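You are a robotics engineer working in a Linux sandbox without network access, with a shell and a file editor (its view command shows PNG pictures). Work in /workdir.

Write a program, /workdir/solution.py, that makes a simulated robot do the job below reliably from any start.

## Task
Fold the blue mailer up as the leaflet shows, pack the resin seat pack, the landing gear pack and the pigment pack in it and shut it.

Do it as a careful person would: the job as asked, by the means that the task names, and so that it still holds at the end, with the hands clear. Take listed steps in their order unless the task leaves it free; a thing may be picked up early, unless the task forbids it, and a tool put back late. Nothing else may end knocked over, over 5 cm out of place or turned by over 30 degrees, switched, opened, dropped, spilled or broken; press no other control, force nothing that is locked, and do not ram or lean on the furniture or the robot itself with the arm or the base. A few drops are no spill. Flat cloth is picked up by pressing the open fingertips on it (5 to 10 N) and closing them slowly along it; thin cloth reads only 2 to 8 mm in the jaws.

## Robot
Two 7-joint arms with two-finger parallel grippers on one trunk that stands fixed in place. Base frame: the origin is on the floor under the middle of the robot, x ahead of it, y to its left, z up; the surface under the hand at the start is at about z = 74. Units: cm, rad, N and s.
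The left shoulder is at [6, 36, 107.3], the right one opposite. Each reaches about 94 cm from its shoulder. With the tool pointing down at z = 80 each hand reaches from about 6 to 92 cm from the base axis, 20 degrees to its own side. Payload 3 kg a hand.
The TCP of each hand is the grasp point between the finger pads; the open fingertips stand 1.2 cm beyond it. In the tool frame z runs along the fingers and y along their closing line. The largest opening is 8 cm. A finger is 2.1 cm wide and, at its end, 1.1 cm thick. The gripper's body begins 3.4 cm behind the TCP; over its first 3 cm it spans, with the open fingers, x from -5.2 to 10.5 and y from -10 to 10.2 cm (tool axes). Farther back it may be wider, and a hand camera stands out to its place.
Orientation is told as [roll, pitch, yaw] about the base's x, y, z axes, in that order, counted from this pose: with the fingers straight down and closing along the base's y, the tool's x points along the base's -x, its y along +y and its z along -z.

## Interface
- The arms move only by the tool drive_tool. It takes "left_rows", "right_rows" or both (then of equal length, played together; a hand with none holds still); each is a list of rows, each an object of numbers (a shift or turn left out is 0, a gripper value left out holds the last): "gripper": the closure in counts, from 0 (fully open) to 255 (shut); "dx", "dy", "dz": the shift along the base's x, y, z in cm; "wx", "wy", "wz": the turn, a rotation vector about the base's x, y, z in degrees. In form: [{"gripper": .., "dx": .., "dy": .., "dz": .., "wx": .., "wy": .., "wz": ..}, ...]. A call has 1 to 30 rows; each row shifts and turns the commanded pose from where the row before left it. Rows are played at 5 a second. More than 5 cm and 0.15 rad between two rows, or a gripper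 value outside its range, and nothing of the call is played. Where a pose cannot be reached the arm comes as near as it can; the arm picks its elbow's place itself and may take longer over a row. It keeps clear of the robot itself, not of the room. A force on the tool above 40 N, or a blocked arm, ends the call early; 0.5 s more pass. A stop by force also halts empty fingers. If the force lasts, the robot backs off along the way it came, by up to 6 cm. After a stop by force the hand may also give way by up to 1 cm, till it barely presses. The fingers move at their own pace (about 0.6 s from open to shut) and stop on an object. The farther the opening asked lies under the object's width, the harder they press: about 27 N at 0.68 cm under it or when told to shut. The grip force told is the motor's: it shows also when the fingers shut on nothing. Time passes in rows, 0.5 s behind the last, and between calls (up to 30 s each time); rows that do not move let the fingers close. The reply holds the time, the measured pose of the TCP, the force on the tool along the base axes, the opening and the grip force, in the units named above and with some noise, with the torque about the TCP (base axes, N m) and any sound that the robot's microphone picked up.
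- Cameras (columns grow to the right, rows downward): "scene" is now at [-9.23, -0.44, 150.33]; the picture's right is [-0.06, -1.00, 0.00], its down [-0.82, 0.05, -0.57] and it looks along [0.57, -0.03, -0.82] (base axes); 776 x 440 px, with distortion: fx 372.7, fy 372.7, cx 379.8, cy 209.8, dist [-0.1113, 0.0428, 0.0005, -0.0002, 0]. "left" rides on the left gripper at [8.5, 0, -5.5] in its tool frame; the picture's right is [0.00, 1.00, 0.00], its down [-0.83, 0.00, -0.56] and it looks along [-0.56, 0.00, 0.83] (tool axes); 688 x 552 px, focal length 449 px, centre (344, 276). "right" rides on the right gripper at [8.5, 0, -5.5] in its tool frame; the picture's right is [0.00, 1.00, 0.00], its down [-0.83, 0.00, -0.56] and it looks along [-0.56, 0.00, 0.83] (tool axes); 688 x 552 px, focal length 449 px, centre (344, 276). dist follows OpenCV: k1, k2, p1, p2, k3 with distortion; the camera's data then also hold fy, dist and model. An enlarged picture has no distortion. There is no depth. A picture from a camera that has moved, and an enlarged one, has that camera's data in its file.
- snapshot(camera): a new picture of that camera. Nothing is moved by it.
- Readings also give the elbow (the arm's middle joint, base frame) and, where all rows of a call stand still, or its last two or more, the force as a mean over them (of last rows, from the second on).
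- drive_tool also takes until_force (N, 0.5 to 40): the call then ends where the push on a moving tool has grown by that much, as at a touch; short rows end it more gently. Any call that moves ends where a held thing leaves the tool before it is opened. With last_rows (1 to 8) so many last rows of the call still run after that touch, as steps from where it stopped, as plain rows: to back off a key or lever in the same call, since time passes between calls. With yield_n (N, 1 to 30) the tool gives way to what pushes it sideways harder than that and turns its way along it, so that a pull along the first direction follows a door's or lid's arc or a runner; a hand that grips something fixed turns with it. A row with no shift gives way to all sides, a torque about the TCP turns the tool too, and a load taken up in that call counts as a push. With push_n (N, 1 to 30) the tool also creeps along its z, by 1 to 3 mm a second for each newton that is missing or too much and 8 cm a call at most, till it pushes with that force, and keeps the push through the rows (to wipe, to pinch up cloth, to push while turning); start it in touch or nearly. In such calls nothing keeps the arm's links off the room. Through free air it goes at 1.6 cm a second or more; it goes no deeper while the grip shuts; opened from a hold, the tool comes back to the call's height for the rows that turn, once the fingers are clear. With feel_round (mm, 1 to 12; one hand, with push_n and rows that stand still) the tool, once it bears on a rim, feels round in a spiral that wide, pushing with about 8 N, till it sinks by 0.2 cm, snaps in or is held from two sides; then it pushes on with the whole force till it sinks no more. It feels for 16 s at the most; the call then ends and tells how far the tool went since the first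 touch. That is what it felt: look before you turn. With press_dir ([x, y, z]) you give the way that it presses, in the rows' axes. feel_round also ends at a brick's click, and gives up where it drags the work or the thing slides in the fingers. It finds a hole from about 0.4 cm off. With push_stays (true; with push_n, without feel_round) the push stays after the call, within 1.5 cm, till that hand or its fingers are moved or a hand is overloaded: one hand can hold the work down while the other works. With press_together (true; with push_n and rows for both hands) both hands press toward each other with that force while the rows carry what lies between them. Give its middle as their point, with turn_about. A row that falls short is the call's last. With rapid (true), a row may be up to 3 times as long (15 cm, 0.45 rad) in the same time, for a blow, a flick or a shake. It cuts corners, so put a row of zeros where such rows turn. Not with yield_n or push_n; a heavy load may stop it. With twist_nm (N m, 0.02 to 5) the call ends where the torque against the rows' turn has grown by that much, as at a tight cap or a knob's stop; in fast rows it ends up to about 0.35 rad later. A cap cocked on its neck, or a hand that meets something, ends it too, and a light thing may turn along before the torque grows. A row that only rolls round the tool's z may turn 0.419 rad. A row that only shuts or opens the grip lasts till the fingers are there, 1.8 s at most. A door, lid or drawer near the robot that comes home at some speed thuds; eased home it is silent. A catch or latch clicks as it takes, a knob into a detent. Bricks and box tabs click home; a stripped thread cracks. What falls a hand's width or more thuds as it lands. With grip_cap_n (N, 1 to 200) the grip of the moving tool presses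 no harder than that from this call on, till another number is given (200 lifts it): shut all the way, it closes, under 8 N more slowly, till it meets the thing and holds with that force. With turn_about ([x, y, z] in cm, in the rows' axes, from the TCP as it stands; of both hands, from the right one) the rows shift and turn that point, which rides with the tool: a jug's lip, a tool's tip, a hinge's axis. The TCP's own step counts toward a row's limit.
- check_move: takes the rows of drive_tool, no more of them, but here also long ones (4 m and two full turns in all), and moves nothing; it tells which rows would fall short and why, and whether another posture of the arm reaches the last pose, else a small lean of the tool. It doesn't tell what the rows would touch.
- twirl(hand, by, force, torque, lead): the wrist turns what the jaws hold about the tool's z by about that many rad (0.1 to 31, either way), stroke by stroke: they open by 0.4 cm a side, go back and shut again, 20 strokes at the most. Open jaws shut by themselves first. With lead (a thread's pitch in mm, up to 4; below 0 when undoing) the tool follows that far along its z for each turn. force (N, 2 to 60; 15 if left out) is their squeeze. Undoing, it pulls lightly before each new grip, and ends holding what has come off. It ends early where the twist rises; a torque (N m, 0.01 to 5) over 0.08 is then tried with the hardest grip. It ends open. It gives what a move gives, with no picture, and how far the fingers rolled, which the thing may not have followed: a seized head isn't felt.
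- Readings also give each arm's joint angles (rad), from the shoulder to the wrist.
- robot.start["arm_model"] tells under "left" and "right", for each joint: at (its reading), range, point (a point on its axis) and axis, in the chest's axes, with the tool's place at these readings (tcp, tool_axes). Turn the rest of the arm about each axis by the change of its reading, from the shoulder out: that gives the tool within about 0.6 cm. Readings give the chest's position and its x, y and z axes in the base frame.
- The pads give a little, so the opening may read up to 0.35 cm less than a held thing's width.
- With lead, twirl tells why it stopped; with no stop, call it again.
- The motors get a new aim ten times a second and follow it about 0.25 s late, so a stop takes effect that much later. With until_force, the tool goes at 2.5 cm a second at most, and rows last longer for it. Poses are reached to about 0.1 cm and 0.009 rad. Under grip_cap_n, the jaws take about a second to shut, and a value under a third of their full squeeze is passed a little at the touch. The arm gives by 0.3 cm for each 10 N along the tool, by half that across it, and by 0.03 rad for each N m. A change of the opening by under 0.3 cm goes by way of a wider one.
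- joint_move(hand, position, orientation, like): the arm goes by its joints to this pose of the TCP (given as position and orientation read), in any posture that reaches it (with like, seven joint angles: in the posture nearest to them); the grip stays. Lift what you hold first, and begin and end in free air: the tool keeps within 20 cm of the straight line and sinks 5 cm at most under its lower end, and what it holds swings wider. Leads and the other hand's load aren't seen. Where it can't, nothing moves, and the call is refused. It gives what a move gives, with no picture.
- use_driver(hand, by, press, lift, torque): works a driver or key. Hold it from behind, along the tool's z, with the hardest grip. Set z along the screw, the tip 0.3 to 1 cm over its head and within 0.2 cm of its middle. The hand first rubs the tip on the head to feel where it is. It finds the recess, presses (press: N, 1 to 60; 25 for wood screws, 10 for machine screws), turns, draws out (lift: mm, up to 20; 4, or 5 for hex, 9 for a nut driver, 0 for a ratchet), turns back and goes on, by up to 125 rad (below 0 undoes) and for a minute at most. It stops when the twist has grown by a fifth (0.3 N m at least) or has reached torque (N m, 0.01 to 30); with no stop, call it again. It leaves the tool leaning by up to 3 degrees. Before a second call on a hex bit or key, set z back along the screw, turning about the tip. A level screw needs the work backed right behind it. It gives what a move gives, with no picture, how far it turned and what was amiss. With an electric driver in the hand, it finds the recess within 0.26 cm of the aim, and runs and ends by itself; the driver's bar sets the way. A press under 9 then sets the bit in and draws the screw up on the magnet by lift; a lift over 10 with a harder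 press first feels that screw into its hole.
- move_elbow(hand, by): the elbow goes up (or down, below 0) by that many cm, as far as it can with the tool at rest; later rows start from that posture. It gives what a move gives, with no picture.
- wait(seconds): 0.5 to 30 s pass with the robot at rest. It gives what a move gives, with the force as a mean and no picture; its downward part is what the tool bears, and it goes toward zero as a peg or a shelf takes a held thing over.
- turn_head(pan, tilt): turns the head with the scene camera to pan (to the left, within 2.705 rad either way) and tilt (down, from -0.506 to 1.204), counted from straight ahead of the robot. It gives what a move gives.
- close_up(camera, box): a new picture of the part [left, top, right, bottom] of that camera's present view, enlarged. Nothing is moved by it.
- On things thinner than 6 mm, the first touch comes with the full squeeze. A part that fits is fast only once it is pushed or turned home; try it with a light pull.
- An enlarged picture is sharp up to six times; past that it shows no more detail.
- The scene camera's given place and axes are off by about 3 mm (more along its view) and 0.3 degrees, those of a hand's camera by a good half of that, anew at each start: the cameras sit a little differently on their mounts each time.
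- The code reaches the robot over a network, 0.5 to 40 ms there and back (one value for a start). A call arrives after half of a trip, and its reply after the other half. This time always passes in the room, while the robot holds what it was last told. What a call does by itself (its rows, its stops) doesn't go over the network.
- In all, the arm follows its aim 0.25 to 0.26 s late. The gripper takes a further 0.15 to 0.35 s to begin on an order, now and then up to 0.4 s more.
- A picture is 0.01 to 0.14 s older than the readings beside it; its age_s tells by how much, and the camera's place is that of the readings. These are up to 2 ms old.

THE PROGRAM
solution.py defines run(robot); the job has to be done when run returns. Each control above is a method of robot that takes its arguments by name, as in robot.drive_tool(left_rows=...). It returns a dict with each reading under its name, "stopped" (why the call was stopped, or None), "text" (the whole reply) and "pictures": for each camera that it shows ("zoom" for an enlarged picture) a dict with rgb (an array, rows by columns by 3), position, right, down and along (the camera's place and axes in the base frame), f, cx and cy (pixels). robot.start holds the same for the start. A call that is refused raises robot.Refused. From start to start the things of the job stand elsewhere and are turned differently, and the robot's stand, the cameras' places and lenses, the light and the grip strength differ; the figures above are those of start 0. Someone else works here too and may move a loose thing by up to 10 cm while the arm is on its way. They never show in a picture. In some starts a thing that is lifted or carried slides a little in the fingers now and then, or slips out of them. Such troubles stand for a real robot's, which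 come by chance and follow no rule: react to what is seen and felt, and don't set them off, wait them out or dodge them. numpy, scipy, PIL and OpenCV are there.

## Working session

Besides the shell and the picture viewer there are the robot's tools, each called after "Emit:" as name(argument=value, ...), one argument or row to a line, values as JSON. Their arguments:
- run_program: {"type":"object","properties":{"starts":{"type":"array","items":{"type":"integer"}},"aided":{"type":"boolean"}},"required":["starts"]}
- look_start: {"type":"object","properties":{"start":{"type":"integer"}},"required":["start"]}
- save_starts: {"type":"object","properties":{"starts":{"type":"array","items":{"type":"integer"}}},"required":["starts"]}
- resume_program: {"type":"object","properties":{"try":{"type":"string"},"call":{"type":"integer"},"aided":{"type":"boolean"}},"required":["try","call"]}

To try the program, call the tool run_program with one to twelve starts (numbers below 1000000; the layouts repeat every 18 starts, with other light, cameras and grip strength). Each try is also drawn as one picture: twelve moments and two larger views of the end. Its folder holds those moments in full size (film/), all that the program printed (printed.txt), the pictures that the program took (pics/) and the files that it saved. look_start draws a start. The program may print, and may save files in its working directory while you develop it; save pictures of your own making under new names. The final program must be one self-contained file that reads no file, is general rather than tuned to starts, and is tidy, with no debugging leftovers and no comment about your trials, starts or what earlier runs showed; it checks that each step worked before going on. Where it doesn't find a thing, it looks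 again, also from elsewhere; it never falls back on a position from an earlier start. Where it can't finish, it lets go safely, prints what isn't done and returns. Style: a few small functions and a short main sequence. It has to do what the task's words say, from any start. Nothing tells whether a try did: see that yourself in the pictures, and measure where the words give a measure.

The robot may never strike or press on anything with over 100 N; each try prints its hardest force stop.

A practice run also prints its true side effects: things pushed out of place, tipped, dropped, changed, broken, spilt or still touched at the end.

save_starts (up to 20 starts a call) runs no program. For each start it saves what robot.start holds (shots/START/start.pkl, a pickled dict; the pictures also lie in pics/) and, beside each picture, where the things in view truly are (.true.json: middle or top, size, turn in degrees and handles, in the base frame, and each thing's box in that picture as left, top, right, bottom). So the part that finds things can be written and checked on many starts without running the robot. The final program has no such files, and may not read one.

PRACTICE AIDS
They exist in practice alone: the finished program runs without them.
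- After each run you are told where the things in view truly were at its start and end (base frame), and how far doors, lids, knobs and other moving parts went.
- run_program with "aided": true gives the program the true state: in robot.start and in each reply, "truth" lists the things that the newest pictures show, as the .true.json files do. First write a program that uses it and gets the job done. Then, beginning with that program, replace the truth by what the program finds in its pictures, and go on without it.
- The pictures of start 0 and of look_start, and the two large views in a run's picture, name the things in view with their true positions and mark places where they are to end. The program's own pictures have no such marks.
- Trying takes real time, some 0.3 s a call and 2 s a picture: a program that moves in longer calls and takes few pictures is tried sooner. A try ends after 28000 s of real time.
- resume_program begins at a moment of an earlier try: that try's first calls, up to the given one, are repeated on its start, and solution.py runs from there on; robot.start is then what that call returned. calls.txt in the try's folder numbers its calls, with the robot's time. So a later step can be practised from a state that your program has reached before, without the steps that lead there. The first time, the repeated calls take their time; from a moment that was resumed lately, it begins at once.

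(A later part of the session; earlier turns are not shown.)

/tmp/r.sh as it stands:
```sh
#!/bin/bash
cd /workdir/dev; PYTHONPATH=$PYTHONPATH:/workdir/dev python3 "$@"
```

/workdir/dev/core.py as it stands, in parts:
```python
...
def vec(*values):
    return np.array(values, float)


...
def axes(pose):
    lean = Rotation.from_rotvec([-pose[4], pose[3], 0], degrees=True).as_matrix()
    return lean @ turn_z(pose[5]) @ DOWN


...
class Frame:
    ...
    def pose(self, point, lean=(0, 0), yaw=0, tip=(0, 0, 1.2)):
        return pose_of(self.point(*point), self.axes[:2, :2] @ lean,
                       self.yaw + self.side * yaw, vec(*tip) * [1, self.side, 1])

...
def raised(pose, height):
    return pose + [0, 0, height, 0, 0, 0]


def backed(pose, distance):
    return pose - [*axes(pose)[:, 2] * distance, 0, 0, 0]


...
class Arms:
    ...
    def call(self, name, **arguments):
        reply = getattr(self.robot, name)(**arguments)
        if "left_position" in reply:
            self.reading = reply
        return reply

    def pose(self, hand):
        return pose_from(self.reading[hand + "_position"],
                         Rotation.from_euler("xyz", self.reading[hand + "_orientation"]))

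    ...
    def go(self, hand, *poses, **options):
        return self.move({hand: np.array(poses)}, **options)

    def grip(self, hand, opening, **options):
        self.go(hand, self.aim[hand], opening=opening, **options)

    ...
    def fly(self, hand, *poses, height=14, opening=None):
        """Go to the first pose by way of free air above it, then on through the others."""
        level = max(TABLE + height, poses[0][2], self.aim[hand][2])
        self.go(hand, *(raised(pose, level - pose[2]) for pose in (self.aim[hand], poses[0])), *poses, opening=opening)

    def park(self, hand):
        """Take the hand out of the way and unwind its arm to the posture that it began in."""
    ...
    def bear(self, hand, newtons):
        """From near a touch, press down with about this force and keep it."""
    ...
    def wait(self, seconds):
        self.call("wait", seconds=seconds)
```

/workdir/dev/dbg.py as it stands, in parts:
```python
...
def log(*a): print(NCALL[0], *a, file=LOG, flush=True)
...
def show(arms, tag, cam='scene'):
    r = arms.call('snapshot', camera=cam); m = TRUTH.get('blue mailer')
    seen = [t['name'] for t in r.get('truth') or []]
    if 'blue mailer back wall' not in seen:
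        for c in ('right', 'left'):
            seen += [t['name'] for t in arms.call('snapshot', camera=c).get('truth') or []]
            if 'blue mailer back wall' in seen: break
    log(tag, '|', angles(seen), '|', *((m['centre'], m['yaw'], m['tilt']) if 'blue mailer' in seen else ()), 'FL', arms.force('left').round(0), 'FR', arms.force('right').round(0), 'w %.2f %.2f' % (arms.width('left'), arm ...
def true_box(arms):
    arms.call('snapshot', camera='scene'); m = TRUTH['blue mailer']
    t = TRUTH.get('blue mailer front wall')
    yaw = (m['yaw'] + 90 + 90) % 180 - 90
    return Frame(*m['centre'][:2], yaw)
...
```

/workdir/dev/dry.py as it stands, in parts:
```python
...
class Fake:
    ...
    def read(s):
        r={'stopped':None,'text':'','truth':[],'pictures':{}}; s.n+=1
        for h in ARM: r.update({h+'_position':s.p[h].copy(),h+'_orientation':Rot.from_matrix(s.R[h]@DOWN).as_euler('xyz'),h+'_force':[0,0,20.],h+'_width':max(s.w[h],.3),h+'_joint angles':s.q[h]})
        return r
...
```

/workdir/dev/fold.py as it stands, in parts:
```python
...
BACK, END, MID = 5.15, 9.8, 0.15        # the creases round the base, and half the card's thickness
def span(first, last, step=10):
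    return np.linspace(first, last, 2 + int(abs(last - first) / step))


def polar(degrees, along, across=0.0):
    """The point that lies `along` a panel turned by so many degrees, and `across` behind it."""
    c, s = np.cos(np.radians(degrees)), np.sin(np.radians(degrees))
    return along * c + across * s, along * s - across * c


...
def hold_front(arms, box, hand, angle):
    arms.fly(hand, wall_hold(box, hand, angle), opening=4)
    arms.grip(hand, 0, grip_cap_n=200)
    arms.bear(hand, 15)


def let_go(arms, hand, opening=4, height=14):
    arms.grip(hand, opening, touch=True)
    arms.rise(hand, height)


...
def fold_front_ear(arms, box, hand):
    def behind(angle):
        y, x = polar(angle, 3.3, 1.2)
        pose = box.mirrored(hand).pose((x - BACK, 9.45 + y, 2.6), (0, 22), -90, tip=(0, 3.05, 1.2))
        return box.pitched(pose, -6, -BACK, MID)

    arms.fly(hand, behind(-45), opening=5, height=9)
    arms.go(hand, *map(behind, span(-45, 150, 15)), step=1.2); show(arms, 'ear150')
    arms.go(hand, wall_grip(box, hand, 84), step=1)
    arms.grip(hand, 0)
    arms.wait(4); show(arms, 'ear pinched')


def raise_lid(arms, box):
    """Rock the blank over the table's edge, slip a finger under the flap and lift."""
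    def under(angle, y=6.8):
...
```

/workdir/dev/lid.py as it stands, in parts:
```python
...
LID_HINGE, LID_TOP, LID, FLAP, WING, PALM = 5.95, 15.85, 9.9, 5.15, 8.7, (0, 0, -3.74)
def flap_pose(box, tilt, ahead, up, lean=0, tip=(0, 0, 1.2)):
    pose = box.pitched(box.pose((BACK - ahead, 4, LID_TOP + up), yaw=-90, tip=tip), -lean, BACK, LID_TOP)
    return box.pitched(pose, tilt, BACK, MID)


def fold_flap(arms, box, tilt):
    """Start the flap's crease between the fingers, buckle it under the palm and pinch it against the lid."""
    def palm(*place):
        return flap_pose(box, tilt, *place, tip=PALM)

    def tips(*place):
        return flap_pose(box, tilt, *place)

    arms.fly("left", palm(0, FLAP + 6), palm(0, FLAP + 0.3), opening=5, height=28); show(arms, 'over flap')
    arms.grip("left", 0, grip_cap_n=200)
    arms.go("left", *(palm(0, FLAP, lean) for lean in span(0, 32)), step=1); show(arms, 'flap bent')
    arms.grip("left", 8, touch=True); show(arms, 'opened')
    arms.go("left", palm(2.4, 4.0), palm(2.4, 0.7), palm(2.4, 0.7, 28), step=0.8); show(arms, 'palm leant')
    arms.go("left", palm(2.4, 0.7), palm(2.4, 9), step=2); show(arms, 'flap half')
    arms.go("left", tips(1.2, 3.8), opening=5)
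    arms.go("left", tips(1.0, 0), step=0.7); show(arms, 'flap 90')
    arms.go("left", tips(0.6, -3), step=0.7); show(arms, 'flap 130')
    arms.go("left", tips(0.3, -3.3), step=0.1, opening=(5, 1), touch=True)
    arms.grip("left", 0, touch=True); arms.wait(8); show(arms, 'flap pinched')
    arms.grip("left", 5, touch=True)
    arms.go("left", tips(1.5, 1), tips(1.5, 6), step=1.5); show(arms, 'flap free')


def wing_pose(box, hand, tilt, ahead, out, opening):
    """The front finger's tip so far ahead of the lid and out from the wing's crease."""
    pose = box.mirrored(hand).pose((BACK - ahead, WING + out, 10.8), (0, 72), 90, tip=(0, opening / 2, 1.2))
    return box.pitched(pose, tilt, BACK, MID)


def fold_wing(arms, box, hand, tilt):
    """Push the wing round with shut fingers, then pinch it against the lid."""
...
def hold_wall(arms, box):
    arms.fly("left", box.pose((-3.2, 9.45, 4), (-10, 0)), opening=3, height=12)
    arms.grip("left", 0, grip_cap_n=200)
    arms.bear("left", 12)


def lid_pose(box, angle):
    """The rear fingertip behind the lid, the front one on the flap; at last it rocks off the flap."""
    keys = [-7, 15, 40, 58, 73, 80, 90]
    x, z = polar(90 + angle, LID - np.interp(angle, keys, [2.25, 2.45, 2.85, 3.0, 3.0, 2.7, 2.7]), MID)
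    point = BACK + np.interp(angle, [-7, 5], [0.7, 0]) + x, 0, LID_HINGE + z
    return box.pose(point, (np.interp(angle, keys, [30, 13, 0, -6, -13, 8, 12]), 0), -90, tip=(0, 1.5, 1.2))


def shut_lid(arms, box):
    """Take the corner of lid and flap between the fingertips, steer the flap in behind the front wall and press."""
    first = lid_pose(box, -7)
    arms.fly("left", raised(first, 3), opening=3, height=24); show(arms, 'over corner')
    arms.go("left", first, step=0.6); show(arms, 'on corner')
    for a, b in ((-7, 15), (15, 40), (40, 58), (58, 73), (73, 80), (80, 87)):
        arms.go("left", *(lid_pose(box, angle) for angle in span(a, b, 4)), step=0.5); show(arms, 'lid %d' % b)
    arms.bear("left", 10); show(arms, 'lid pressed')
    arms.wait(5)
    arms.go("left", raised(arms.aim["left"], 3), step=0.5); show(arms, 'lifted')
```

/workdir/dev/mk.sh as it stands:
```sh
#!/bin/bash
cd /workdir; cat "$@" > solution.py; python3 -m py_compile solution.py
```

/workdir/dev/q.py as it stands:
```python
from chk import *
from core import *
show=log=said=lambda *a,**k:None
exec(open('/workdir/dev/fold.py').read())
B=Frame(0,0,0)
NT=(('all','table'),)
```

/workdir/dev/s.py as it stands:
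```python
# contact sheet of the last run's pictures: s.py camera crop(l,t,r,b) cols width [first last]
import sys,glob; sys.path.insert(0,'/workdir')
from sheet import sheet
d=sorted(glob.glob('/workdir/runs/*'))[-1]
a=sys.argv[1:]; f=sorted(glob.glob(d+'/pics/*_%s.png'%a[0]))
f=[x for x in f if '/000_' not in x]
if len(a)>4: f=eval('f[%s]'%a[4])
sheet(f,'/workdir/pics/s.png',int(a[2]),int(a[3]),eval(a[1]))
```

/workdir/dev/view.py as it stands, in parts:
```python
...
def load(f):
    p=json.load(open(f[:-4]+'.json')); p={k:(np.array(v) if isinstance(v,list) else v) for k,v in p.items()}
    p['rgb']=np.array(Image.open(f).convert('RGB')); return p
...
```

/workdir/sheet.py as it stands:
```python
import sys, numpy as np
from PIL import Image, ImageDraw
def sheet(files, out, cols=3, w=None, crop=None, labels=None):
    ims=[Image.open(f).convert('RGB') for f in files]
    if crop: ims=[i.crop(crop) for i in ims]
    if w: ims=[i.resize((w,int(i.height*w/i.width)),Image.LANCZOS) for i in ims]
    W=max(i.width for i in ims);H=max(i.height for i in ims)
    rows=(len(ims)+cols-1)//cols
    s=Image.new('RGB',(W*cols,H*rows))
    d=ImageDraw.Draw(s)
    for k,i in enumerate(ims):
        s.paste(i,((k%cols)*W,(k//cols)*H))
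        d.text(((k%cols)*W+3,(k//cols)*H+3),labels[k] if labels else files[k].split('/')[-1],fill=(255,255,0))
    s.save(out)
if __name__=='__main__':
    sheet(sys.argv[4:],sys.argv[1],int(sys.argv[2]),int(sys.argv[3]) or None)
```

View /workdir/pics/s.png

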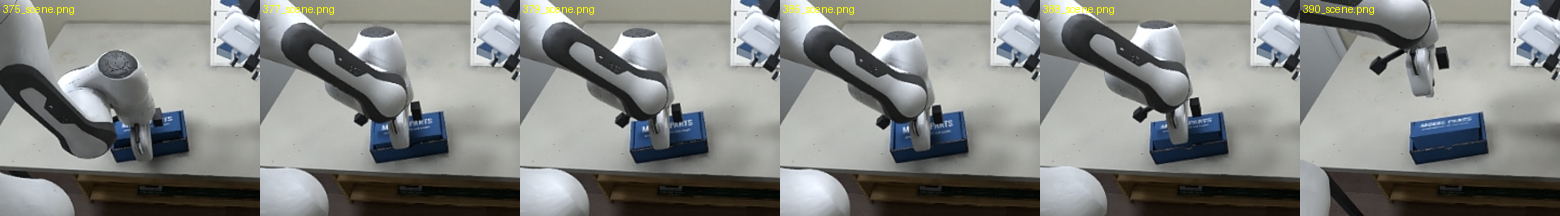

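```bash
cd /workdir
python3 - <<'E'
s=open('dev/lid.py').read()
a=s.index("    arms.go(\"left\", palm(2.4, 0.7), palm(2.4, 9)"); b=s.index("def wing_pose")
s=s[:a]+'''    arms.wait(4)
    arms.go("left", palm(2.4, 0.7), palm(2.4, 10), step=2); show(arms, 'flap free')


'''+s[b:]
s=s.replace('''    def tips(*place):
        return flap_pose(box, tilt, *place)

''','')
s=s.replace('''    arms.fly("left", raised(first, 3), opening=3, height=24); show(arms, 'over corner')
    arms.go("left", first, step=0.6); show(arms, 'on corner')''','''    arms.fly("left", raised(lid_pose(box, -2), 5), opening=3, height=24); show(arms, 'over corner')
    arms.go("left", raised(lid_pose(box, -4), 1.5), step=0.6); show(arms, 'at corner')
    arms.go("left", first, step=0.6); show(arms, 'on corner')''')
open('dev/lid.py','w').write(s)
E
cat > dev/t.py <<'E'
def main(arms):
    QUIET[0] = True
    box = true_box(arms)
    arms.go('left', box.pose((-6, 14, 24), yaw=-90))
    arms.go('right', box.pose((-6, -18, 16), (0, -20), 45))
    hold_front(arms, box, 'right', 90)
    fold_flap(arms, box, 7)
    box = true_box(arms)
    arms.go('left', box.pose((4, 18, 26), (0, 20), 0))
    fold_wing(arms, box, 'left', 7)
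    arms.grip('right', 4, touch=True); arms.go('right', backed(arms.aim['right'], 12)); arms.go('right', box.pose((-2, -24, 18), (0, -30), 0))
    box = true_box(arms)
    arms.go('left', box.pose((-5, 20, 16), (0, 30), 30))
    hold_wall(arms, box); show(arms, 'held')
    fold_wing(arms, box, 'right', 7)
    arms.go('right', box.pose((0, -26, 22), (0, -30), -30))
    let_go(arms, 'left', 3); arms.go('left', box.pose((-6, 10, 14), (0, 0), 0)); show(arms, 'lid ready')
    shut_lid(arms, true_box(arms))
    arms.go('left', raised(arms.aim['left'], 15)); show(arms, 'end')
    arms.wait(30); show(arms, 'end')
E
dev/mk.sh dev/core.py dev/dbg.py dev/fold.py dev/lid.py dev/t.py
```

```text
(no output)
```

Emit:
resume_program(
  try="072_start13",
  call=230,
  aided=true,
)

```text
start 13: the program ran to its end; ended at 513 s after 81 calls; force stops 1, the hardest at 48 N; side effects: none; picture: runs/080_start13/film.png
truly, at the start (base frame, cm): blue mailer middle [53.3, 16.5, 74.1], turned -83.0 degrees; resin seat pack middle [51.8, -32.4, 75.2], turned 169.0 degrees; blue mailer inside top [53.7, 16.5, 74.3], turned -83.0 degrees; landing gear pack middle [52.7, -25.3, 75.2], turned 172.0 degrees; pigment pack middle [53.7, -18.2, 75.2], turned 175.0 degrees; spares tray middle [52.7, -25.3, 74.4], turned 172.0 degrees; blue mailer left outer wall middle [51.7, 29.1, 74.1], turned to -0.0 degrees (shut 90.0, open 0.0); blue mailer front wall middle [45.4, 15.4, 74.1], turned to 0.0 degrees (shut 90.0, open 0.0); blue mailer left front ear middle [44.0, 27.1, 74.1], turned to -0.0 degrees (shut 90.0, open 0.0); blue mailer left wall top middle [51.3, 32.3, 74.1], turned to -0.0 degrees (shut 90.0, open 0.0); blue mailer left back ear middle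 [59.7, 29.1, 74.1], turned to 0.0 degrees (shut 90.0, open 0.0); blue mailer back wall middle [61.3, 17.5, 74.1], turned to -0.0 degrees (shut 90.0, open 0.0); blue mailer left inner wall middle [50.9, 35.5, 74.1], turned to -0.0 degrees (shut 90.0, open 0.0); blue mailer right inner wall middle [55.8, -2.5, 74.1], turned to -0.0 degrees (shut 90.0, open 0.0); blue mailer right front ear middle [47.0, 3.8, 74.1], turned to -0.0 degrees (shut 90.0, open 0.0); blue mailer right outer wall middle [55.0, 3.8, 74.1], turned to -0.0 degrees (shut 90.0, open 0.0)
truly, at the end (base frame, cm): blue mailer middle [49.4, 26.9, 74.1], turned -76.0 degrees; resin seat pack middle [51.8, -32.4, 75.2], turned 169.0 degrees; blue mailer inside top [49.8, 27.0, 74.3], turned -76.0 degrees; landing gear pack middle [52.7, -25.3, 75.2], turned 172.0 degrees; pigment pack middle [53.7, -18.2, 75.2], turned 175.0 degrees; blue mailer tuck flap middle [53.7, 28.0, 91.1], turned to 65.7 degrees (shut 90.0, open 0.0); blue mailer lid middle [55.4, 28.4, 84.9], turned to -0.5 degrees (shut 90.0, open 0.0); blue mailer left lid wing middle [51.4, 36.0, 85.1], turned to 100.2 degrees (shut 90.0, open 0.0); blue mailer right lid wing middle [55.4, 19.8, 85.1], turned to 100.2 degrees (shut 90.0, open 0.0); blue mailer back wall middle [54.6, 28.2, 77.1], turned to 84.8 degrees (shut 90.0, open 0.0); blue mailer left wall top middle [47.1, 36.2, 80.0], turned to 85.2 degrees (shut 90.0, open 0.0); blue mailer right wall top middle [51.7, 17.7, 80.0], turned to 85.8 degrees (shut 90.0, open 0.0); blue mailer left back ear middle [50.2, 36.9, 77.1], turned to 89.4 degrees (shut 90.0, open 0.0); blue mailer left inner wall middle [47.2, 35.8, 77.2], turned to 94.1 degrees (shut 90.0, open 0.0);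 blue mailer right inner wall middle [51.6, 18.1, 77.2], turned to 93.4 degrees (shut 90.0, open 0.0); blue mailer left outer wall middle [47.0, 36.5, 77.1], turned to 89.5 degrees (shut 90.0, open 0.0)
truly, parts that move: blue mailer left outer wall turns from 90 (shut) to 0 (open) degrees: -0 at the start, -0 to 90.4 on the way, 89.5 at the end; blue mailer front wall turns from 90 (shut) to 0 (open) degrees: 0 at the start, 0 to 90.2 on the way, 89.8 at the end; blue mailer left front ear turns from 90 (shut) to 0 (open) degrees: -0 at the start, -0 to 90 on the way, 89.4 at the end; blue mailer left wall top turns from 90 (shut) to 0 (open) degrees: -0 at the start, -0 to 86.2 on the way, 85.2 at the end; blue mailer left back ear turns from 90 (shut) to 0 (open) degrees: 0 at the start, 0 to 89.4 on the way, 89.4 at the end; blue mailer back wall turns from 90 (shut) to 0 (open) degrees: -0 at the start, -0 to 86.6 on the way, 84.8 at the end; blue mailer left inner wall turns from 90 (shut) to 0 (open) degrees: -0 at the start, -0 to 95.6 on the way, 94.1 at the end; blue mailer right inner wall turns from 90 (shut) to 0 (open) degrees: -0 at the start, -0 to 93.4 on the way, 93.4 at the end
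```

```bash
cd /workdir; d=$(ls -d runs/*|tail -1); cat $d/log.txt | sed 's/Lt=8. //;s/Rt=8. //;s/FR .*w /w /'; python3 dev/s.py scene "(160,90,400,290)" 6 260 "-6:"
```

```text
11 over flap | B=83 F=90 | [49.2, 27.1, 74.2] -76.0 0 FL [0. 0. 1.] w 4.98 0.27
14 flap bent | B=83 F=90 flap=32 | [49.3, 27.1, 74.1] -76.0 0 FL [-1.  1. 11.] w 0.24 0.27
16 opened | B=83 F=90 flap=21 lid=3 | [49.3, 27.1, 74.1] -76.0 0 FL [-0. -1.  5.] w 7.97 0.27
18 palm leant | B=83 F=90 flap=113 lid=-2 | [49.3, 27.1, 74.1] -76.0 0 FL [-2. -2.  2.] w 7.97 0.27
21 flap free | B=83 F=90 flap=65 | [49.3, 27.1, 74.2] -76.0 0 FL [ 0.  0. -0.] w 7.97 0.27
25 behind wing | B=83 F=90 | [49.3, 27.1, 74.2] -76.0 0 FL [ 0.  0. -1.] w 0.00 0.27
29 wing 90 | B=87 F=90 Lw=89 flap=65 | [49.3, 27.1, 74.2] -76.0 1 FL [ 1.  3. -1.] w 0.00 0.27
32 wing 135 | B=83 F=90 Lw=138 flap=65 lid=-3 | [49.4, 27.0, 74.2] -77.0 0 FL [-1.  1. -1.] w 4.17 0.27
36 wing pinched | B=84 F=90 Lw=172 flap=64 | [49.3, 27.0, 74.2] -76.0 0 FL [-1.  3.  0.] w 0.62 0.27
39 wing free | B=83 F=90 Lw=100 flap=64 | [49.3, 27.0, 74.2] -76.0 0 FL [ 0. -0. -0.] w 5.01 0.27
53 held | B=83 F=90 Lw=100 flap=64 | [49.4, 27.0, 74.1] -76.0 0 FL [-4.  0. 13.] w 0.87 3.96
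55 behind wing | B=83 F=90 Lw=100 | [49.5, 27.0, 74.2] -76.0 0 FL [ 1.  1. 11.] w 0.87 0.01
59 wing 90 | F=90 Lw=101 Rw=86 flap=64 lid=2 | [49.4, 26.9, 74.4] -77.0 1 FL [-4.  2. 15.] w 0.87 0.01
63 wing 135 | B=83 F=90 Rw=136 flap=64 lid=-2 | [49.6, 27.1, 74.3] -75.0 1 FL [2. 0. 9.] w 0.87 4.26
67 wing pinched | B=85 F=90 Rw=172 flap=64 lid=-2 | [49.4, 27.0, 74.2] -76.0 1 FL [-2.  1. 12.] w 0.87 0.62
70 wing free | B=85 F=90 Rw=100 flap=64 | [49.5, 27.0, 74.1] -76.0 0 FL [-2.  1. 14.] w 0.87 4.93
75 lid ready | B=85 F=90 Rw=100 flap=64 | [49.5, 27.0, 74.1] -76.0 0 FL [ 0. -0.  1.] w 2.99 4.93 L j4 0.21
78 over corner | B=85 F=90 Lw=100 Rw=100 flap=64 | [49.5, 27.0, 74.1] -76.0 0 FL [1. 0. 1.] w 2.99 4.93
80 at corner | B=85 F=90 Lw=100 Rw=100 flap=80 | [49.5, 27.0, 74.4] -76.0 2 FL [ 2.  4. 27.] w 2.85 4.93
81 FAILED a move was stopped: stopped in row 3 (left hand): the force on the tool passed its limit at 48 N (the readings are from after the stop); the commanded pose is now the measured one
81 ["left joints allow a turn about the tool's z of: [3.142, -3.316]", 'stops so far: 1, the hardest at 48 N', 'stopped in row 3 (left hand): the force on the tool passed its limit at 48 N (the readings are from after the stop); the commanded pose is now the measured one'] [-0.815, 0.56, 0.986, 2.0, -0.272, 1.283, -0.983] [0.642, 0.284, -0.101, 2.011, 0.75, 0.827, 0.318] [ 56.04  28.8   91.41  26.47   6.59 -75.77] [ 55.81   1.26  97.26   7.1  -29.17 -16.33] [ 0.8  0.4 -1.1] [ 0.2  0.3 -0.8]
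```

View /workdir/pics/s.png

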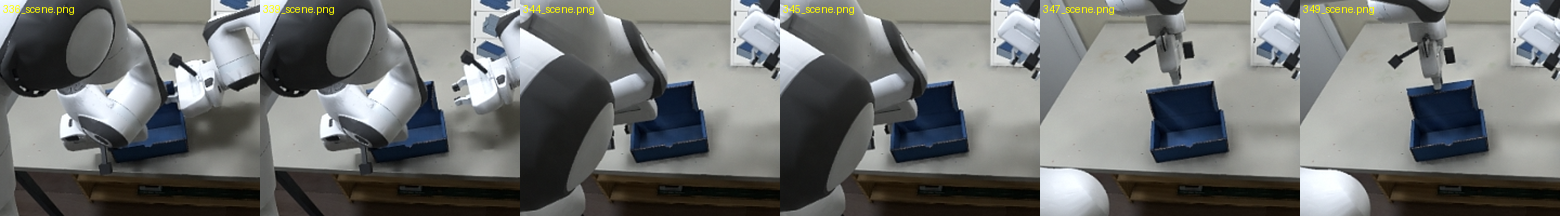

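```bash
cd /workdir; python3 - <<'E'
s=open('dev/lid.py').read()
s=s.replace('''    arms.fly("left", raised(lid_pose(box, -2), 5), opening=3, height=24); show(arms, 'over corner')
    arms.go("left", raised(lid_pose(box, -4), 1.5), step=0.6); show(arms, 'at corner')
    arms.go("left", first, step=0.6); show(arms, 'on corner')''','''    arms.fly("left", raised(backed(first, 2), 3.5), opening=4.4, height=24); show(arms, 'over corner')
    arms.go("left", first, step=0.6); show(arms, 'at corner')
    arms.grip("left", 3); show(arms, 'on corner')''')
open('dev/lid.py','w').write(s)
E
cat > dev/t.py <<'E'
def main(arms):
    QUIET[0] = True
    shut_lid(arms, true_box(arms))
    arms.go('left', raised(arms.aim['left'], 15)); show(arms, 'end')
    arms.wait(30); show(arms, 'end')
    arms.park('left'); arms.call('close_up', camera='scene', box=[200,130,360,280])
E
dev/mk.sh dev/core.py dev/dbg.py dev/fold.py dev/lid.py dev/t.py; sed -n 303,308p runs/080_start13/calls.txt
```

```text
303 504.6 s drive_tool
304 505.9 s drive_tool
305 506.0 s snapshot
306 506.0 s snapshot
307 510.6 s drive_tool
308 510.6 s snapshot
```

Emit:
resume_program(
  try="080_start13",
  call=305,
  aided=true,
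)

```text
start 13: the program ran to its end; ended at 525 s after 14 calls; force stops 1, the hardest at 41 N; side effects: mailer lid is still touched; picture: runs/081_start13/film.png
truly, at the start (base frame, cm): blue mailer middle [53.3, 16.5, 74.1], turned -83.0 degrees; resin seat pack middle [51.8, -32.4, 75.2], turned 169.0 degrees; blue mailer inside top [53.7, 16.5, 74.3], turned -83.0 degrees; landing gear pack middle [52.7, -25.3, 75.2], turned 172.0 degrees; pigment pack middle [53.7, -18.2, 75.2], turned 175.0 degrees; spares tray middle [52.7, -25.3, 74.4], turned 172.0 degrees; blue mailer left outer wall middle [51.7, 29.1, 74.1], turned to -0.0 degrees (shut 90.0, open 0.0); blue mailer front wall middle [45.4, 15.4, 74.1], turned to 0.0 degrees (shut 90.0, open 0.0); blue mailer left front ear middle [44.0, 27.1, 74.1], turned to -0.0 degrees (shut 90.0, open 0.0); blue mailer left wall top middle [51.3, 32.3, 74.1], turned to -0.0 degrees (shut 90.0, open 0.0); blue mailer left back ear middle [59.7, 29.1, 74.1], turned to 0.0 degrees (shut 90.0, open 0.0); blue mailer back wall middle [61.3, 17.5, 74.1], turned to -0.0 degrees (shut 90.0, open 0.0); blue mailer left inner wall middle [50.9, 35.5, 74.1], turned to -0.0 degrees (shut 90.0, open 0.0); blue mailer right inner wall middle [55.8, -2.5, 74.1], turned to -0.0 degrees (shut 90.0, open 0.0); blue mailer right front ear middle [47.0, 3.8, 74.1], turned to -0.0 degrees (shut 90.0, open 0.0); blue mailer right outer wall middle [55.0, 3.8, 74.1], turned to -0.0 degrees (shut 90.0, open 0.0)
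truly, at the end (base frame, cm): blue mailer middle [49.9, 27.2, 74.1], turned -76.0 degrees; resin seat pack middle [51.8, -32.4, 75.2], turned 169.0 degrees; blue mailer inside top [50.3, 27.3, 74.3], turned -76.0 degrees; landing gear pack middle [52.7, -25.3, 75.2], turned 172.0 degrees; pigment pack middle [53.7, -18.2, 75.2], turned 175.0 degrees; blue mailer tuck flap middle [45.3, 26.0, 81.8], turned to 98.2 degrees (shut 90.0, open 0.0); blue mailer lid middle [50.4, 27.3, 82.1], turned to 63.1 degrees (shut 90.0, open 0.0); blue mailer front wall middle [44.6, 25.8, 77.0], turned to 82.8 degrees (shut 90.0, open 0.0); blue mailer right lid wing middle [51.6, 19.0, 80.2], turned to 100.1 degrees (shut 90.0, open 0.0); blue mailer left wall top middle [47.5, 36.4, 80.0], turned to 85.2 degrees (shut 90.0, open 0.0); blue mailer right wall top middle [52.3, 17.9, 80.0], turned to 85.8 degrees (shut 90.0, open 0.0); blue mailer back wall middle [54.8, 28.4, 77.1], turned to 91.3 degrees (shut 90.0, open 0.0); blue mailer left front ear middle [44.4, 35.6, 77.2], turned to 89.6 degrees (shut 90.0, open 0.0); blue mailer right front ear middle [49.1, 17.1, 77.2], turned to 89.7 degrees (shut 90.0, open 0.0); blue mailer left inner wall middle [47.6, 36.0, 77.2], turned to 94.1 degrees (shut 90.0, open 0.0); blue mailer right inner wall middle [52.2, 18.3, 77.2], turned to 93.4 degrees (shut 90.0, open 0.0)
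truly, parts that move: blue mailer left outer wall turns from 90 (shut) to 0 (open) degrees: -0 at the start, -0 to 90.4 on the way, 89.5 at the end; blue mailer front wall turns from 90 (shut) to 0 (open) degrees: 0 at the start, 0 to 90.2 on the way, 82.8 at the end; blue mailer left front ear turns from 90 (shut) to 0 (open) degrees: -0 at the start, -0 to 90 on the way, 89.6 at the end; blue mailer left wall top turns from 90 (shut) to 0 (open) degrees: -0 at the start, -0 to 86.2 on the way, 85.2 at the end; blue mailer left back ear turns from 90 (shut) to 0 (open) degrees: 0 at the start, 0 to 0 on the way, 0 at the end; blue mailer back wall turns from 90 (shut) to 0 (open) degrees: -0 at the start, -0 to 91.3 on the way, 91.3 at the end; blue mailer left inner wall turns from 90 (shut) to 0 (open) degrees: -0 at the start, -0 to 95.6 on the way, 94.1 at the end; blue mailer right inner wall turns from 90 (shut) to 0 (open) degrees: -0 at the start, -0 to 93.4 on the way, 93.4 at the end
```

```bash
cd /workdir; cat > /tmp/l.sh <<'E'
#!/bin/bash
cd /workdir; d=$(ls -d runs/*|tail -1); cat $d/log.txt | sed 's/Lt=8. //;s/Rt=8. //;s/, 74\.[12]\]/]/;s/\. /,/g;s/  */ /g;s/\.\]/]/g;s/-0\([],]\)/0\1/g;s/, /,/g;s/\[ /[/g'
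E
chmod +x /tmp/l.sh; /tmp/l.sh; d=$(ls -d runs/*|tail -1); cp $(ls $d/pics/*zoom.png | tail -1) pics/s.png
```

```text
3 over corner | B=85 Lw=100 Rw=100 flap=64 | [49.5,27.0] -76.0 0 FL [0,0,1] FR [0,0,0] w 4.38 4.95
5 at corner | B=85 F=90 Lw=100 Rw=100 flap=106 | [49.5,27.0] -76.0 0 FL [-1,0,4] FR [1,0,-1] w 4.42 4.95
7 on corner | B=85 F=90 Lw=100 Rw=100 flap=115 lid=2 | [49.6,27.0,74.3] -76.0 2 FL [0,0,3] FR [0,0,0] w 2.86 4.95
9 lid 15 | B=91 F=90 Lw=100 Rw=100 flap=114 lid=13 | [49.5,27.0] -76.0 0 FL [1,0,3] FR [-1,0,-1] w 3.09 4.95
11 lid 40 | B=91 F=90 Rw=100 flap=114 lid=37 | [49.5,27.0] -76.0 0 FL [-2,0,6] FR [0,0,0] w 3.18 4.95
13 lid 58 | B=91 F=90 Rw=100 flap=106 lid=56 | [49.6,27.1] -76.0 0 FL [-2,0,4] FR [0,0,0] w 3.19 4.95
14 FAILED a move was stopped: stopped in row 9 (left hand): the force on the tool passed its limit at 41 N (the readings are from after the stop); the commanded pose is now the measured one
14 ["left joints allow a turn about the tool's z of: [3.491,-2.269]",'stops so far: 1,the hardest at 41 N','stopped in row 9 (left hand): the force on the tool passed its limit at 41 N (the readings are from after the stop); the commanded pose is now the measured one'] [-0.653,0.173,0.733,2.688,-1.114,0.208,-0.175] [0.642,0.286,-0.101,2.011,0.749,0.827,0.318] [46.57 26.38 84.1 -13.3 -3.26 -75.5 ] [55.78 1.24 97.22 7.24 -29.09 -16.35] [1,-0.2 0.6] [-0.9 -0.3 -0.4]ls: cannot access 'runs/081_start13/pics/*zoom.png': No such file or directory
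cp: missing destination file operand after 'pics/s.png'
Try 'cp --help' for more information.
```

View /workdir/pics/s.png

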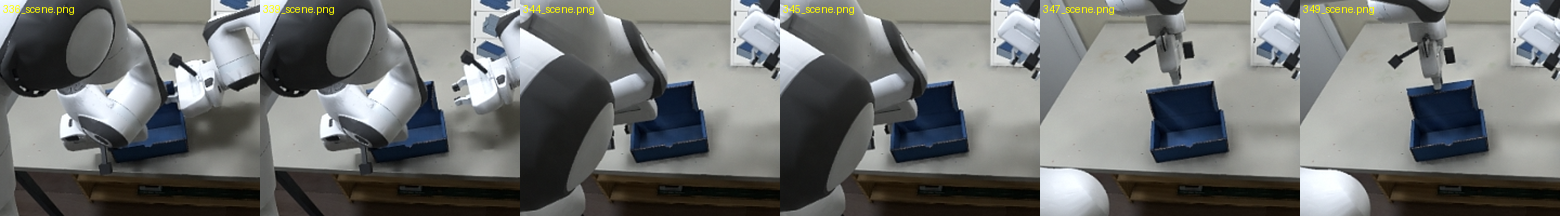

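```bash
cd /workdir; python3 - <<'E'
s=open('dev/lid.py').read()
s=s[:s.index('def lid_pose')]
s+='''def lid_pose(box, angle):
    """The rear fingertip behind the lid, the front one on the flap; at last it rocks off the flap."""
    keys = [-7, 15, 40, 58, 66, 76, 82, 90]
    x, z = polar(90 + angle, LID - np.interp(angle, keys, [3.4, 3.6, 4.1, 4.6, 4.6, 4.5, 4.0, 4.0]), MID)
    point = BACK + np.interp(angle, [-7, 5], [0.7, 0]) + x, 0, LID_HINGE + z
    return box.pose(point, (np.interp(angle, keys, [31, 12, -3, -9, -14, -5, 4, 6]), 0), -90, tip=(0, 2.2, 1.2))


def shut_lid(arms, box):
    """Take the corner of lid and flap between the fingertips, steer the flap in behind the front wall and press."""
    first = lid_pose(box, -7)
    arms.fly("left", raised(backed(first, 4), 2.2), opening=4.4, height=24); show(arms, 'over corner')
    arms.go("left", first, step=0.6); show(arms, 'on corner')
    for a, b in ((-7, 15), (15, 40), (40, 58), (58, 66), (66, 76), (76, 87)):
        arms.go("left", *(lid_pose(box, angle) for angle in span(a, b, 4)), step=0.5); show(arms, 'lid %d' % b)
    arms.bear("left", 10); show(arms, 'lid pressed')
    arms.wait(10)
    arms.go("left", raised(arms.aim["left"], 3), step=0.5); show(arms, 'lifted')
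'''
open('dev/lid.py','w').write(s)
E
cat > /tmp/a.py <<'E'
from q import *
exec(open('/workdir/dev/lid.py').read())
for a in (-7,5,15,28,40,50,58,62,66,70,73,76,80,85,90):
    p=lid_pose(B,a)
    f=p[:3]+axes(p)@[0,-2.2,1.2]-[0,0,74]; c=vec(BACK + np.interp(a, [-7, 5], [0.7, 0]),5.95)+polar(90+a,9.9); d=f[[0,2]]-c
    b=np.hypot(*d); print(a,'b %.2f flap %.0f x %.1f z %.1f'%(b,(np.degrees(np.arctan2(d[1],d[0])+np.arcsin(min(1,.15/b)))-90-a)%360,f[0],f[2]))
E
/tmp/r.sh /tmp/a.py
```

```text
-7 b 4.19 flap 115 x 3.0 z 14.6
5 b 4.14 flap 115 x 0.6 z 13.9
15 b 4.10 flap 115 x -0.6 z 13.0
28 b 3.88 flap 115 x -1.9 z 11.7
40 b 3.66 flap 116 x -2.9 z 10.3
50 b 3.32 flap 116 x -3.4 z 9.1
58 b 3.02 flap 118 x -3.6 z 8.2
62 b 2.91 flap 117 x -3.8 z 7.7
66 b 2.80 flap 117 x -3.9 z 7.2
70 b 2.21 flap 114 x -4.1 z 7.1
73 b 1.77 flap 112 x -4.3 z 7.1
76 b 1.33 flap 111 x -4.4 z 7.0
80 b 0.57 flap 87 x -4.9 z 7.2
85 b 0.42 flap 3 x -5.1 z 7.0
90 b 0.72 flap 314 x -5.1 z 6.6
```

```bash
cd /workdir; dev/mk.sh dev/core.py dev/dbg.py dev/fold.py dev/lid.py dev/t.py
```

```text
(no output)
```

Emit:
resume_program(
  try="080_start13",
  call=305,
  aided=true,
)

```text
start 13: the program ran to its end; ended at 583 s after 36 calls; force stops 0; side effects: none; picture: runs/082_start13/film.png
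truly, at the start (base frame, cm): blue mailer middle [53.3, 16.5, 74.1], turned -83.0 degrees; resin seat pack middle [51.8, -32.4, 75.2], turned 169.0 degrees; blue mailer inside top [53.7, 16.5, 74.3], turned -83.0 degrees; landing gear pack middle [52.7, -25.3, 75.2], turned 172.0 degrees; pigment pack middle [53.7, -18.2, 75.2], turned 175.0 degrees; spares tray middle [52.7, -25.3, 74.4], turned 172.0 degrees; blue mailer left outer wall middle [51.7, 29.1, 74.1], turned to -0.0 degrees (shut 90.0, open 0.0); blue mailer front wall middle [45.4, 15.4, 74.1], turned to 0.0 degrees (shut 90.0, open 0.0); blue mailer left front ear middle [44.0, 27.1, 74.1], turned to -0.0 degrees (shut 90.0, open 0.0); blue mailer left wall top middle [51.3, 32.3, 74.1], turned to -0.0 degrees (shut 90.0, open 0.0); blue mailer left back ear middle [59.7, 29.1, 74.1], turned to 0.0 degrees (shut 90.0, open 0.0); blue mailer back wall middle [61.3, 17.5, 74.1], turned to -0.0 degrees (shut 90.0, open 0.0); blue mailer left inner wall middle [50.9, 35.5, 74.1], turned to -0.0 degrees (shut 90.0, open 0.0); blue mailer right inner wall middle [55.8, -2.5, 74.1], turned to -0.0 degrees (shut 90.0, open 0.0); blue mailer right front ear middle [47.0, 3.8, 74.1], turned to -0.0 degrees (shut 90.0, open 0.0); blue mailer right outer wall middle [55.0, 3.8, 74.1], turned to -0.0 degrees (shut 90.0, open 0.0)
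truly, at the end (base frame, cm): blue mailer middle [49.4, 27.0, 74.1], turned -76.0 degrees; resin seat pack middle [51.8, -32.4, 75.2], turned 169.0 degrees; blue mailer inside top [49.8, 27.1, 74.3], turned -76.0 degrees; landing gear pack middle [52.7, -25.3, 75.2], turned 172.0 degrees; pigment pack middle [53.7, -18.2, 75.2], turned 175.0 degrees; blue mailer right wall top middle [51.7, 17.8, 80.0], turned to 85.7 degrees (shut 90.0, open 0.0); blue mailer right outer wall middle [51.8, 17.5, 77.1], turned to 89.5 degrees (shut 90.0, open 0.0); blue mailer right inner wall middle [51.6, 18.2, 77.2], turned to 93.6 degrees (shut 90.0, open 0.0); blue mailer right front ear middle [48.8, 17.1, 76.9], turned to 89.4 degrees (shut 90.0, open 0.0); blue mailer right back ear middle [54.5, 18.5, 76.9], turned to 89.5 degrees (shut 90.0, open 0.0); blue mailer right lid wing middle [51.5, 19.0, 77.6], turned to 100.1 degrees (shut 90.0, open 0.0); blue mailer left wall top middle [47.2, 36.3, 80.0], turned to 85.1 degrees (shut 90.0, open 0.0); blue mailer left outer wall middle [47.1, 36.6, 77.1], turned to 89.5 degrees (shut 90.0, open 0.0); blue mailer left inner wall middle [47.2, 35.9, 77.2], turned to 94.2 degrees (shut 90.0, open 0.0); blue mailer left lid wing middle [47.5, 35.1, 77.6], turned to 100.1 degrees (shut 90.0, open 0.0); blue mailer left front ear middle [44.3, 35.6, 76.9], turned to 89.4 degrees (shut 90.0, open 0.0)
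truly, parts that move: blue mailer left outer wall turns from 90 (shut) to 0 (open) degrees: -0 at the start, -0 to 89.5 on the way, 89.5 at the end; blue mailer front wall turns from 90 (shut) to 0 (open) degrees: 0 at the start, 0 to 89.8 on the way, 89 at the end; blue mailer left front ear turns from 90 (shut) to 0 (open) degrees: -0 at the start, -0 to 89.4 on the way, 89.4 at the end; blue mailer left wall top turns from 90 (shut) to 0 (open) degrees: -0 at the start, -0 to 85.2 on the way, 85.1 at the end; blue mailer left back ear turns from 90 (shut) to 0 (open) degrees: 0 at the start, 0 to 89.5 on the way, 89.5 at the end; blue mailer back wall turns from 90 (shut) to 0 (open) degrees: -0 at the start, -0 to 91.3 on the way, 91.3 at the end; blue mailer left inner wall turns from 90 (shut) to 0 (open) degrees: -0 at the start, -0 to 94.2 on the way, 94.2 at the end; blue mailer right inner wall turns from 90 (shut) to 0 (open) degrees: -0 at the start, -0 to 93.6 on the way, 93.6 at the end
```

```bash
cd /workdir; /tmp/l.sh; d=$(ls -d runs/*|tail -1); ls $d/pics/*zoom.png
```

```text
3 over corner | B=85 Lw=100 Rw=100 flap=64 | [49.5,27.0] -76.0 0 FL [0,0,1] FR [0,0,0] w 4.38 4.95
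5 on corner | B=85 F=90 Lw=100 Rw=100 flap=112 lid=3 | [49.5,27.0,74.4] -76.0 3 FL [0,1,4] FR [1,-1,0] w 4.44 4.95
7 lid 15 | B=91 F=90 Lw=100 Rw=100 flap=116 lid=11 | [49.4,27.0] -76.0 0 FL [0,1,3] FR [0,1,0] w 4.47 4.95
9 lid 40 | B=91 F=90 Lw=100 Rw=100 flap=116 lid=34 | [49.4,26.9] -76.0 0 FL [-3,2,8] FR [0,-1,0] w 4.60 4.95
11 lid 58 | B=91 F=90 Lw=100 Rw=100 flap=116 lid=52 | [49.5,27.0] -76.0 0 FL [-3,1,8] FR [0,0,0] w 4.62 4.95
13 lid 66 | B=91 F=90 Lw=100 Rw=100 flap=116 lid=62 | [49.5,27.1] -76.0 0 FL [0,0,6] FR [0,-1,0] w 4.52 4.95
15 lid 76 | B=91 F=90 Lw=100 Rw=100 flap=103 lid=72 | [49.7,27.1] -76.0 0 FL [-1,0,6] FR [0,0,1] w 4.55 4.95
19 lid 87 | B=91 F=89 Lw=100 Rw=100 flap=95 lid=84 | [49.5,27.0] -76.0 0 FL [-1,-2,4] FR [0,0,-1] w 4.35 4.95
25 lid pressed | B=91 F=89 Lw=100 Rw=100 flap=88 lid=91 | [49.4,27.0] -76.0 0 FL [-2,2,9] FR [0,0,-1] w 4.36 4.95
28 lifted | B=91 F=89 Lw=100 Rw=100 flap=88 lid=91 | [49.4,27.0] -76.0 0 FL [0,0,1] FR [0,-1,-1] w 4.41 4.95
30 end | B=91 F=89 Lw=100 Rw=100 flap=88 lid=91 | [49.4,27.0] -76.0 0 FL [1,0,-1] FR [0,-1,1] w 4.41 4.95
32 end | B=91 F=89 Lw=100 Rw=100 flap=88 lid=91 | [49.4,27.0] -76.0 0 FL [0,0,0] FR [0,1,-1] w 4.41 4.95
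runs/082_start13/pics/387_zoom.png
```

```bash
cd /workdir
python3 -c "
from PIL import Image
i=Image.open('runs/082_start13/pics/387_zoom.png'); print(i.size); i.thumbnail((600,600)); i.save('pics/s.png')"
cat > /tmp/a.py <<'E'
import json,glob,numpy as np
for s in range(18):
    T={}
    for f in sorted(glob.glob('/workdir/shots/%d/pics/*.true.json'%s)):
        d=json.load(open(f)); d=d if isinstance(d,list) else d.get('things',d)
        for t in d: T.setdefault(t['name'],t)
    if s==0: print(list(T)); print(T['spares tray'],T['pigment pack'],T.get('blue mailer lid'))
    f=lambda n:'%5.1f %5.1f %4.0f'%(*T[n]['centre'][:2],T[n]['yaw']) if n in T else '-'
    print('%2d'%s,'| box',f('blue mailer'),'| tray',f('spares tray'),'| y',f('resin seat pack'),'| r',f('landing gear pack'),'| g',f('pigment pack'),[k for k in T if 'mailer' not in k and 'pack' not in k and 'tray' not in k])
E
/tmp/r.sh /tmp/a.py; cat /tmp/b.py
```

```text
(776, 443)
['blue mailer', 'resin seat pack', 'blue mailer inside', 'landing gear pack', 'pigment pack', 'blue mailer back wall', 'blue mailer left outer wall', 'spares tray', 'blue mailer left back ear', 'blue mailer front wall', 'blue mailer left wall top', 'blue mailer left front ear', 'blue mailer lid', 'blue mailer left inner wall', 'blue mailer left lid wing', 'blue mailer right outer wall']
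{'name': 'spares tray', 'centre': [42.4, -20.7, 74.4], 'size': [13.0, 23.0, 0.8], 'yaw': -33.0, 'tilt': 0, 'foot_top_z': [74.0, 74.8]} {'name': 'pigment pack', 'centre': [38.5, -26.7, 75.2], 'size': [6.0, 4.2, 1.6], 'yaw': -30.0, 'tilt': 0, 'foot_top_z': [74.4, 76.0]} {'name': 'blue mailer lid', 'centre': [59.7, 10.3, 74.1], 'moves': 'turns', 'axis': [-0.37, -0.93, 0.0], 'pivot': [55.0, 12.2, 74.1], 'now': -0.0, 'shut_open': [90.0, 0.0], 'box': [130, 165, 357, 323]}
 0 | box  44.9  16.3 -112 | tray  42.4 -20.7  -33 | y  46.3 -14.7  -36 | r  42.4 -20.7  -33 | g  38.5 -26.7  -30 []
 1 | box  59.6   5.2 -106 | tray  66.0 -28.9    2 | y  65.7 -21.7   -1 | r  66.0 -28.9    2 | g  66.2 -36.1    5 []
 2 | box  57.6  18.6  -60 | tray  70.5 -16.7  -22 | y  73.2 -10.0  -25 | r  70.5 -16.7  -22 | g  67.9 -23.3  -19 []
 3 | box  40.3  23.2 -101 | tray  45.8 -24.6   15 | y  43.9 -17.6   12 | r  45.8 -24.6   15 | g  47.6 -31.6   18 []
 4 | box  63.5  23.1 -115 | tray  72.8 -22.6  -18 | y  75.0 -15.7  -21 | r  72.8 -22.6  -18 | g  70.5 -29.4  -15 []
 5 | box  61.9  19.2  -67 | tray  73.9 -16.6    1 | y  73.8  -9.4   -2 | r  73.9 -16.6    1 | g  73.9 -23.8    4 []
 6 | box  53.0  13.5  -98 | tray - | y  50.9 -25.8  133 | r  55.9 -20.6  136 | g  60.9 -15.4  139 []
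 7 | box  54.1   9.5  -32 | tray - | y  49.3 -18.5   43 | r  54.4 -23.5   46 | g  59.6 -28.6   49 []
 8 | box  61.4  19.6 -102 | tray - | y  60.3 -16.3   57 | r  66.6 -19.9   60 | g  72.8 -23.6   63 []
 9 | box  60.5  18.5 -117 | tray  56.1 -26.2  147 | y  52.2 -32.2  144 | r  56.1 -26.2  147 | g  60.0 -20.1  150 []
10 | box  53.7  10.1  -76 | tray - | y  72.4 -33.8 -159 | r  69.5 -27.3 -156 | g  66.5 -20.7 -153 []
11 | box  62.0  11.0  -70 | tray  63.2 -30.9  119 | y  57.0 -34.4  116 | r  63.2 -30.9  119 | g  69.5 -27.3  122 []
12 | box  48.0   9.7  -61 | tray - | y  45.6 -30.0  118 | r  51.8 -26.2  121 | g  58.0 -22.5  124 []
13 | box  53.3  16.5  -83 | tray  52.7 -25.3  172 | y  51.8 -32.4  169 | r  52.7 -25.3  172 | g  53.7 -18.2  175 []
14 | box  55.0  15.7  -54 | tray  56.0 -27.3  158 | y  53.3 -33.9  155 | r  56.0 -27.3  158 | g  58.7 -20.6  161 []
15 | box  62.5  12.3  -87 | tray  63.5 -23.9   97 | y  56.3 -24.8   94 | r  63.5 -23.9   97 | g  70.6 -23.0  100 []
16 | box  64.8  13.0  -53 | tray  67.3 -17.7   68 | y  60.7 -15.0   65 | r  67.3 -17.7   68 | g  74.0 -20.4   71 []
17 | box  59.2  12.8  -61 | tray  64.3 -24.3  142 | y  59.9 -29.9  139 | r  64.3 -24.3  142 | g  68.8 -18.6  145 []
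import sys; sys.path.insert(0,'/workdir/dev')
from view import *
out=[]
for s in range(18):
    p=load('/workdir/shots/%d/pics/000_scene.png'%s)
    im=rect(p,(0,0,74),(0,-1,0),(-1,0,0),(-55,45),(-100,-22),2.7,False).copy()
    for x in range(30,100,10):
        v=int((100-x)*2.7); cv2.line(im,(0,v),(8,v),(255,0,0),1); cv2.putText(im,str(x),(9,v+3),0,.3,(255,0,0))
    for y in range(-40,60,20):
        u=int((55-y)*2.7); cv2.line(im,(u,0),(u,6),(255,0,0),1); cv2.putText(im,str(y),(u-6,15),0,.3,(255,0,0))
    cv2.putText(im,str(s),(250,205),0,.45,(255,255,0))
    out.append(im[:210,:270])
Image.fromarray(np.vstack([np.hstack(out[i:i+6]) for i in (0,6,12)])).save('/workdir/pics/s.png')
```

View /workdir/pics/s.png

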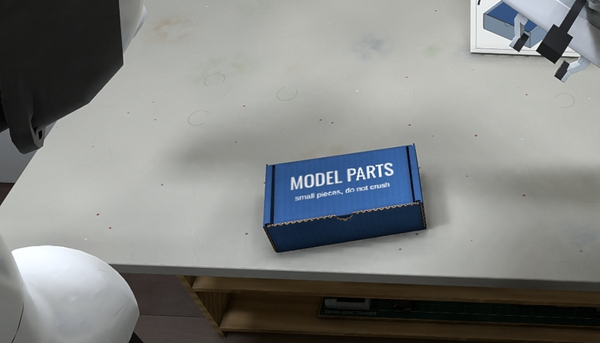

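```bash
cd /workdir; /tmp/r.sh /tmp/b.py
```

```text
(no output)
```

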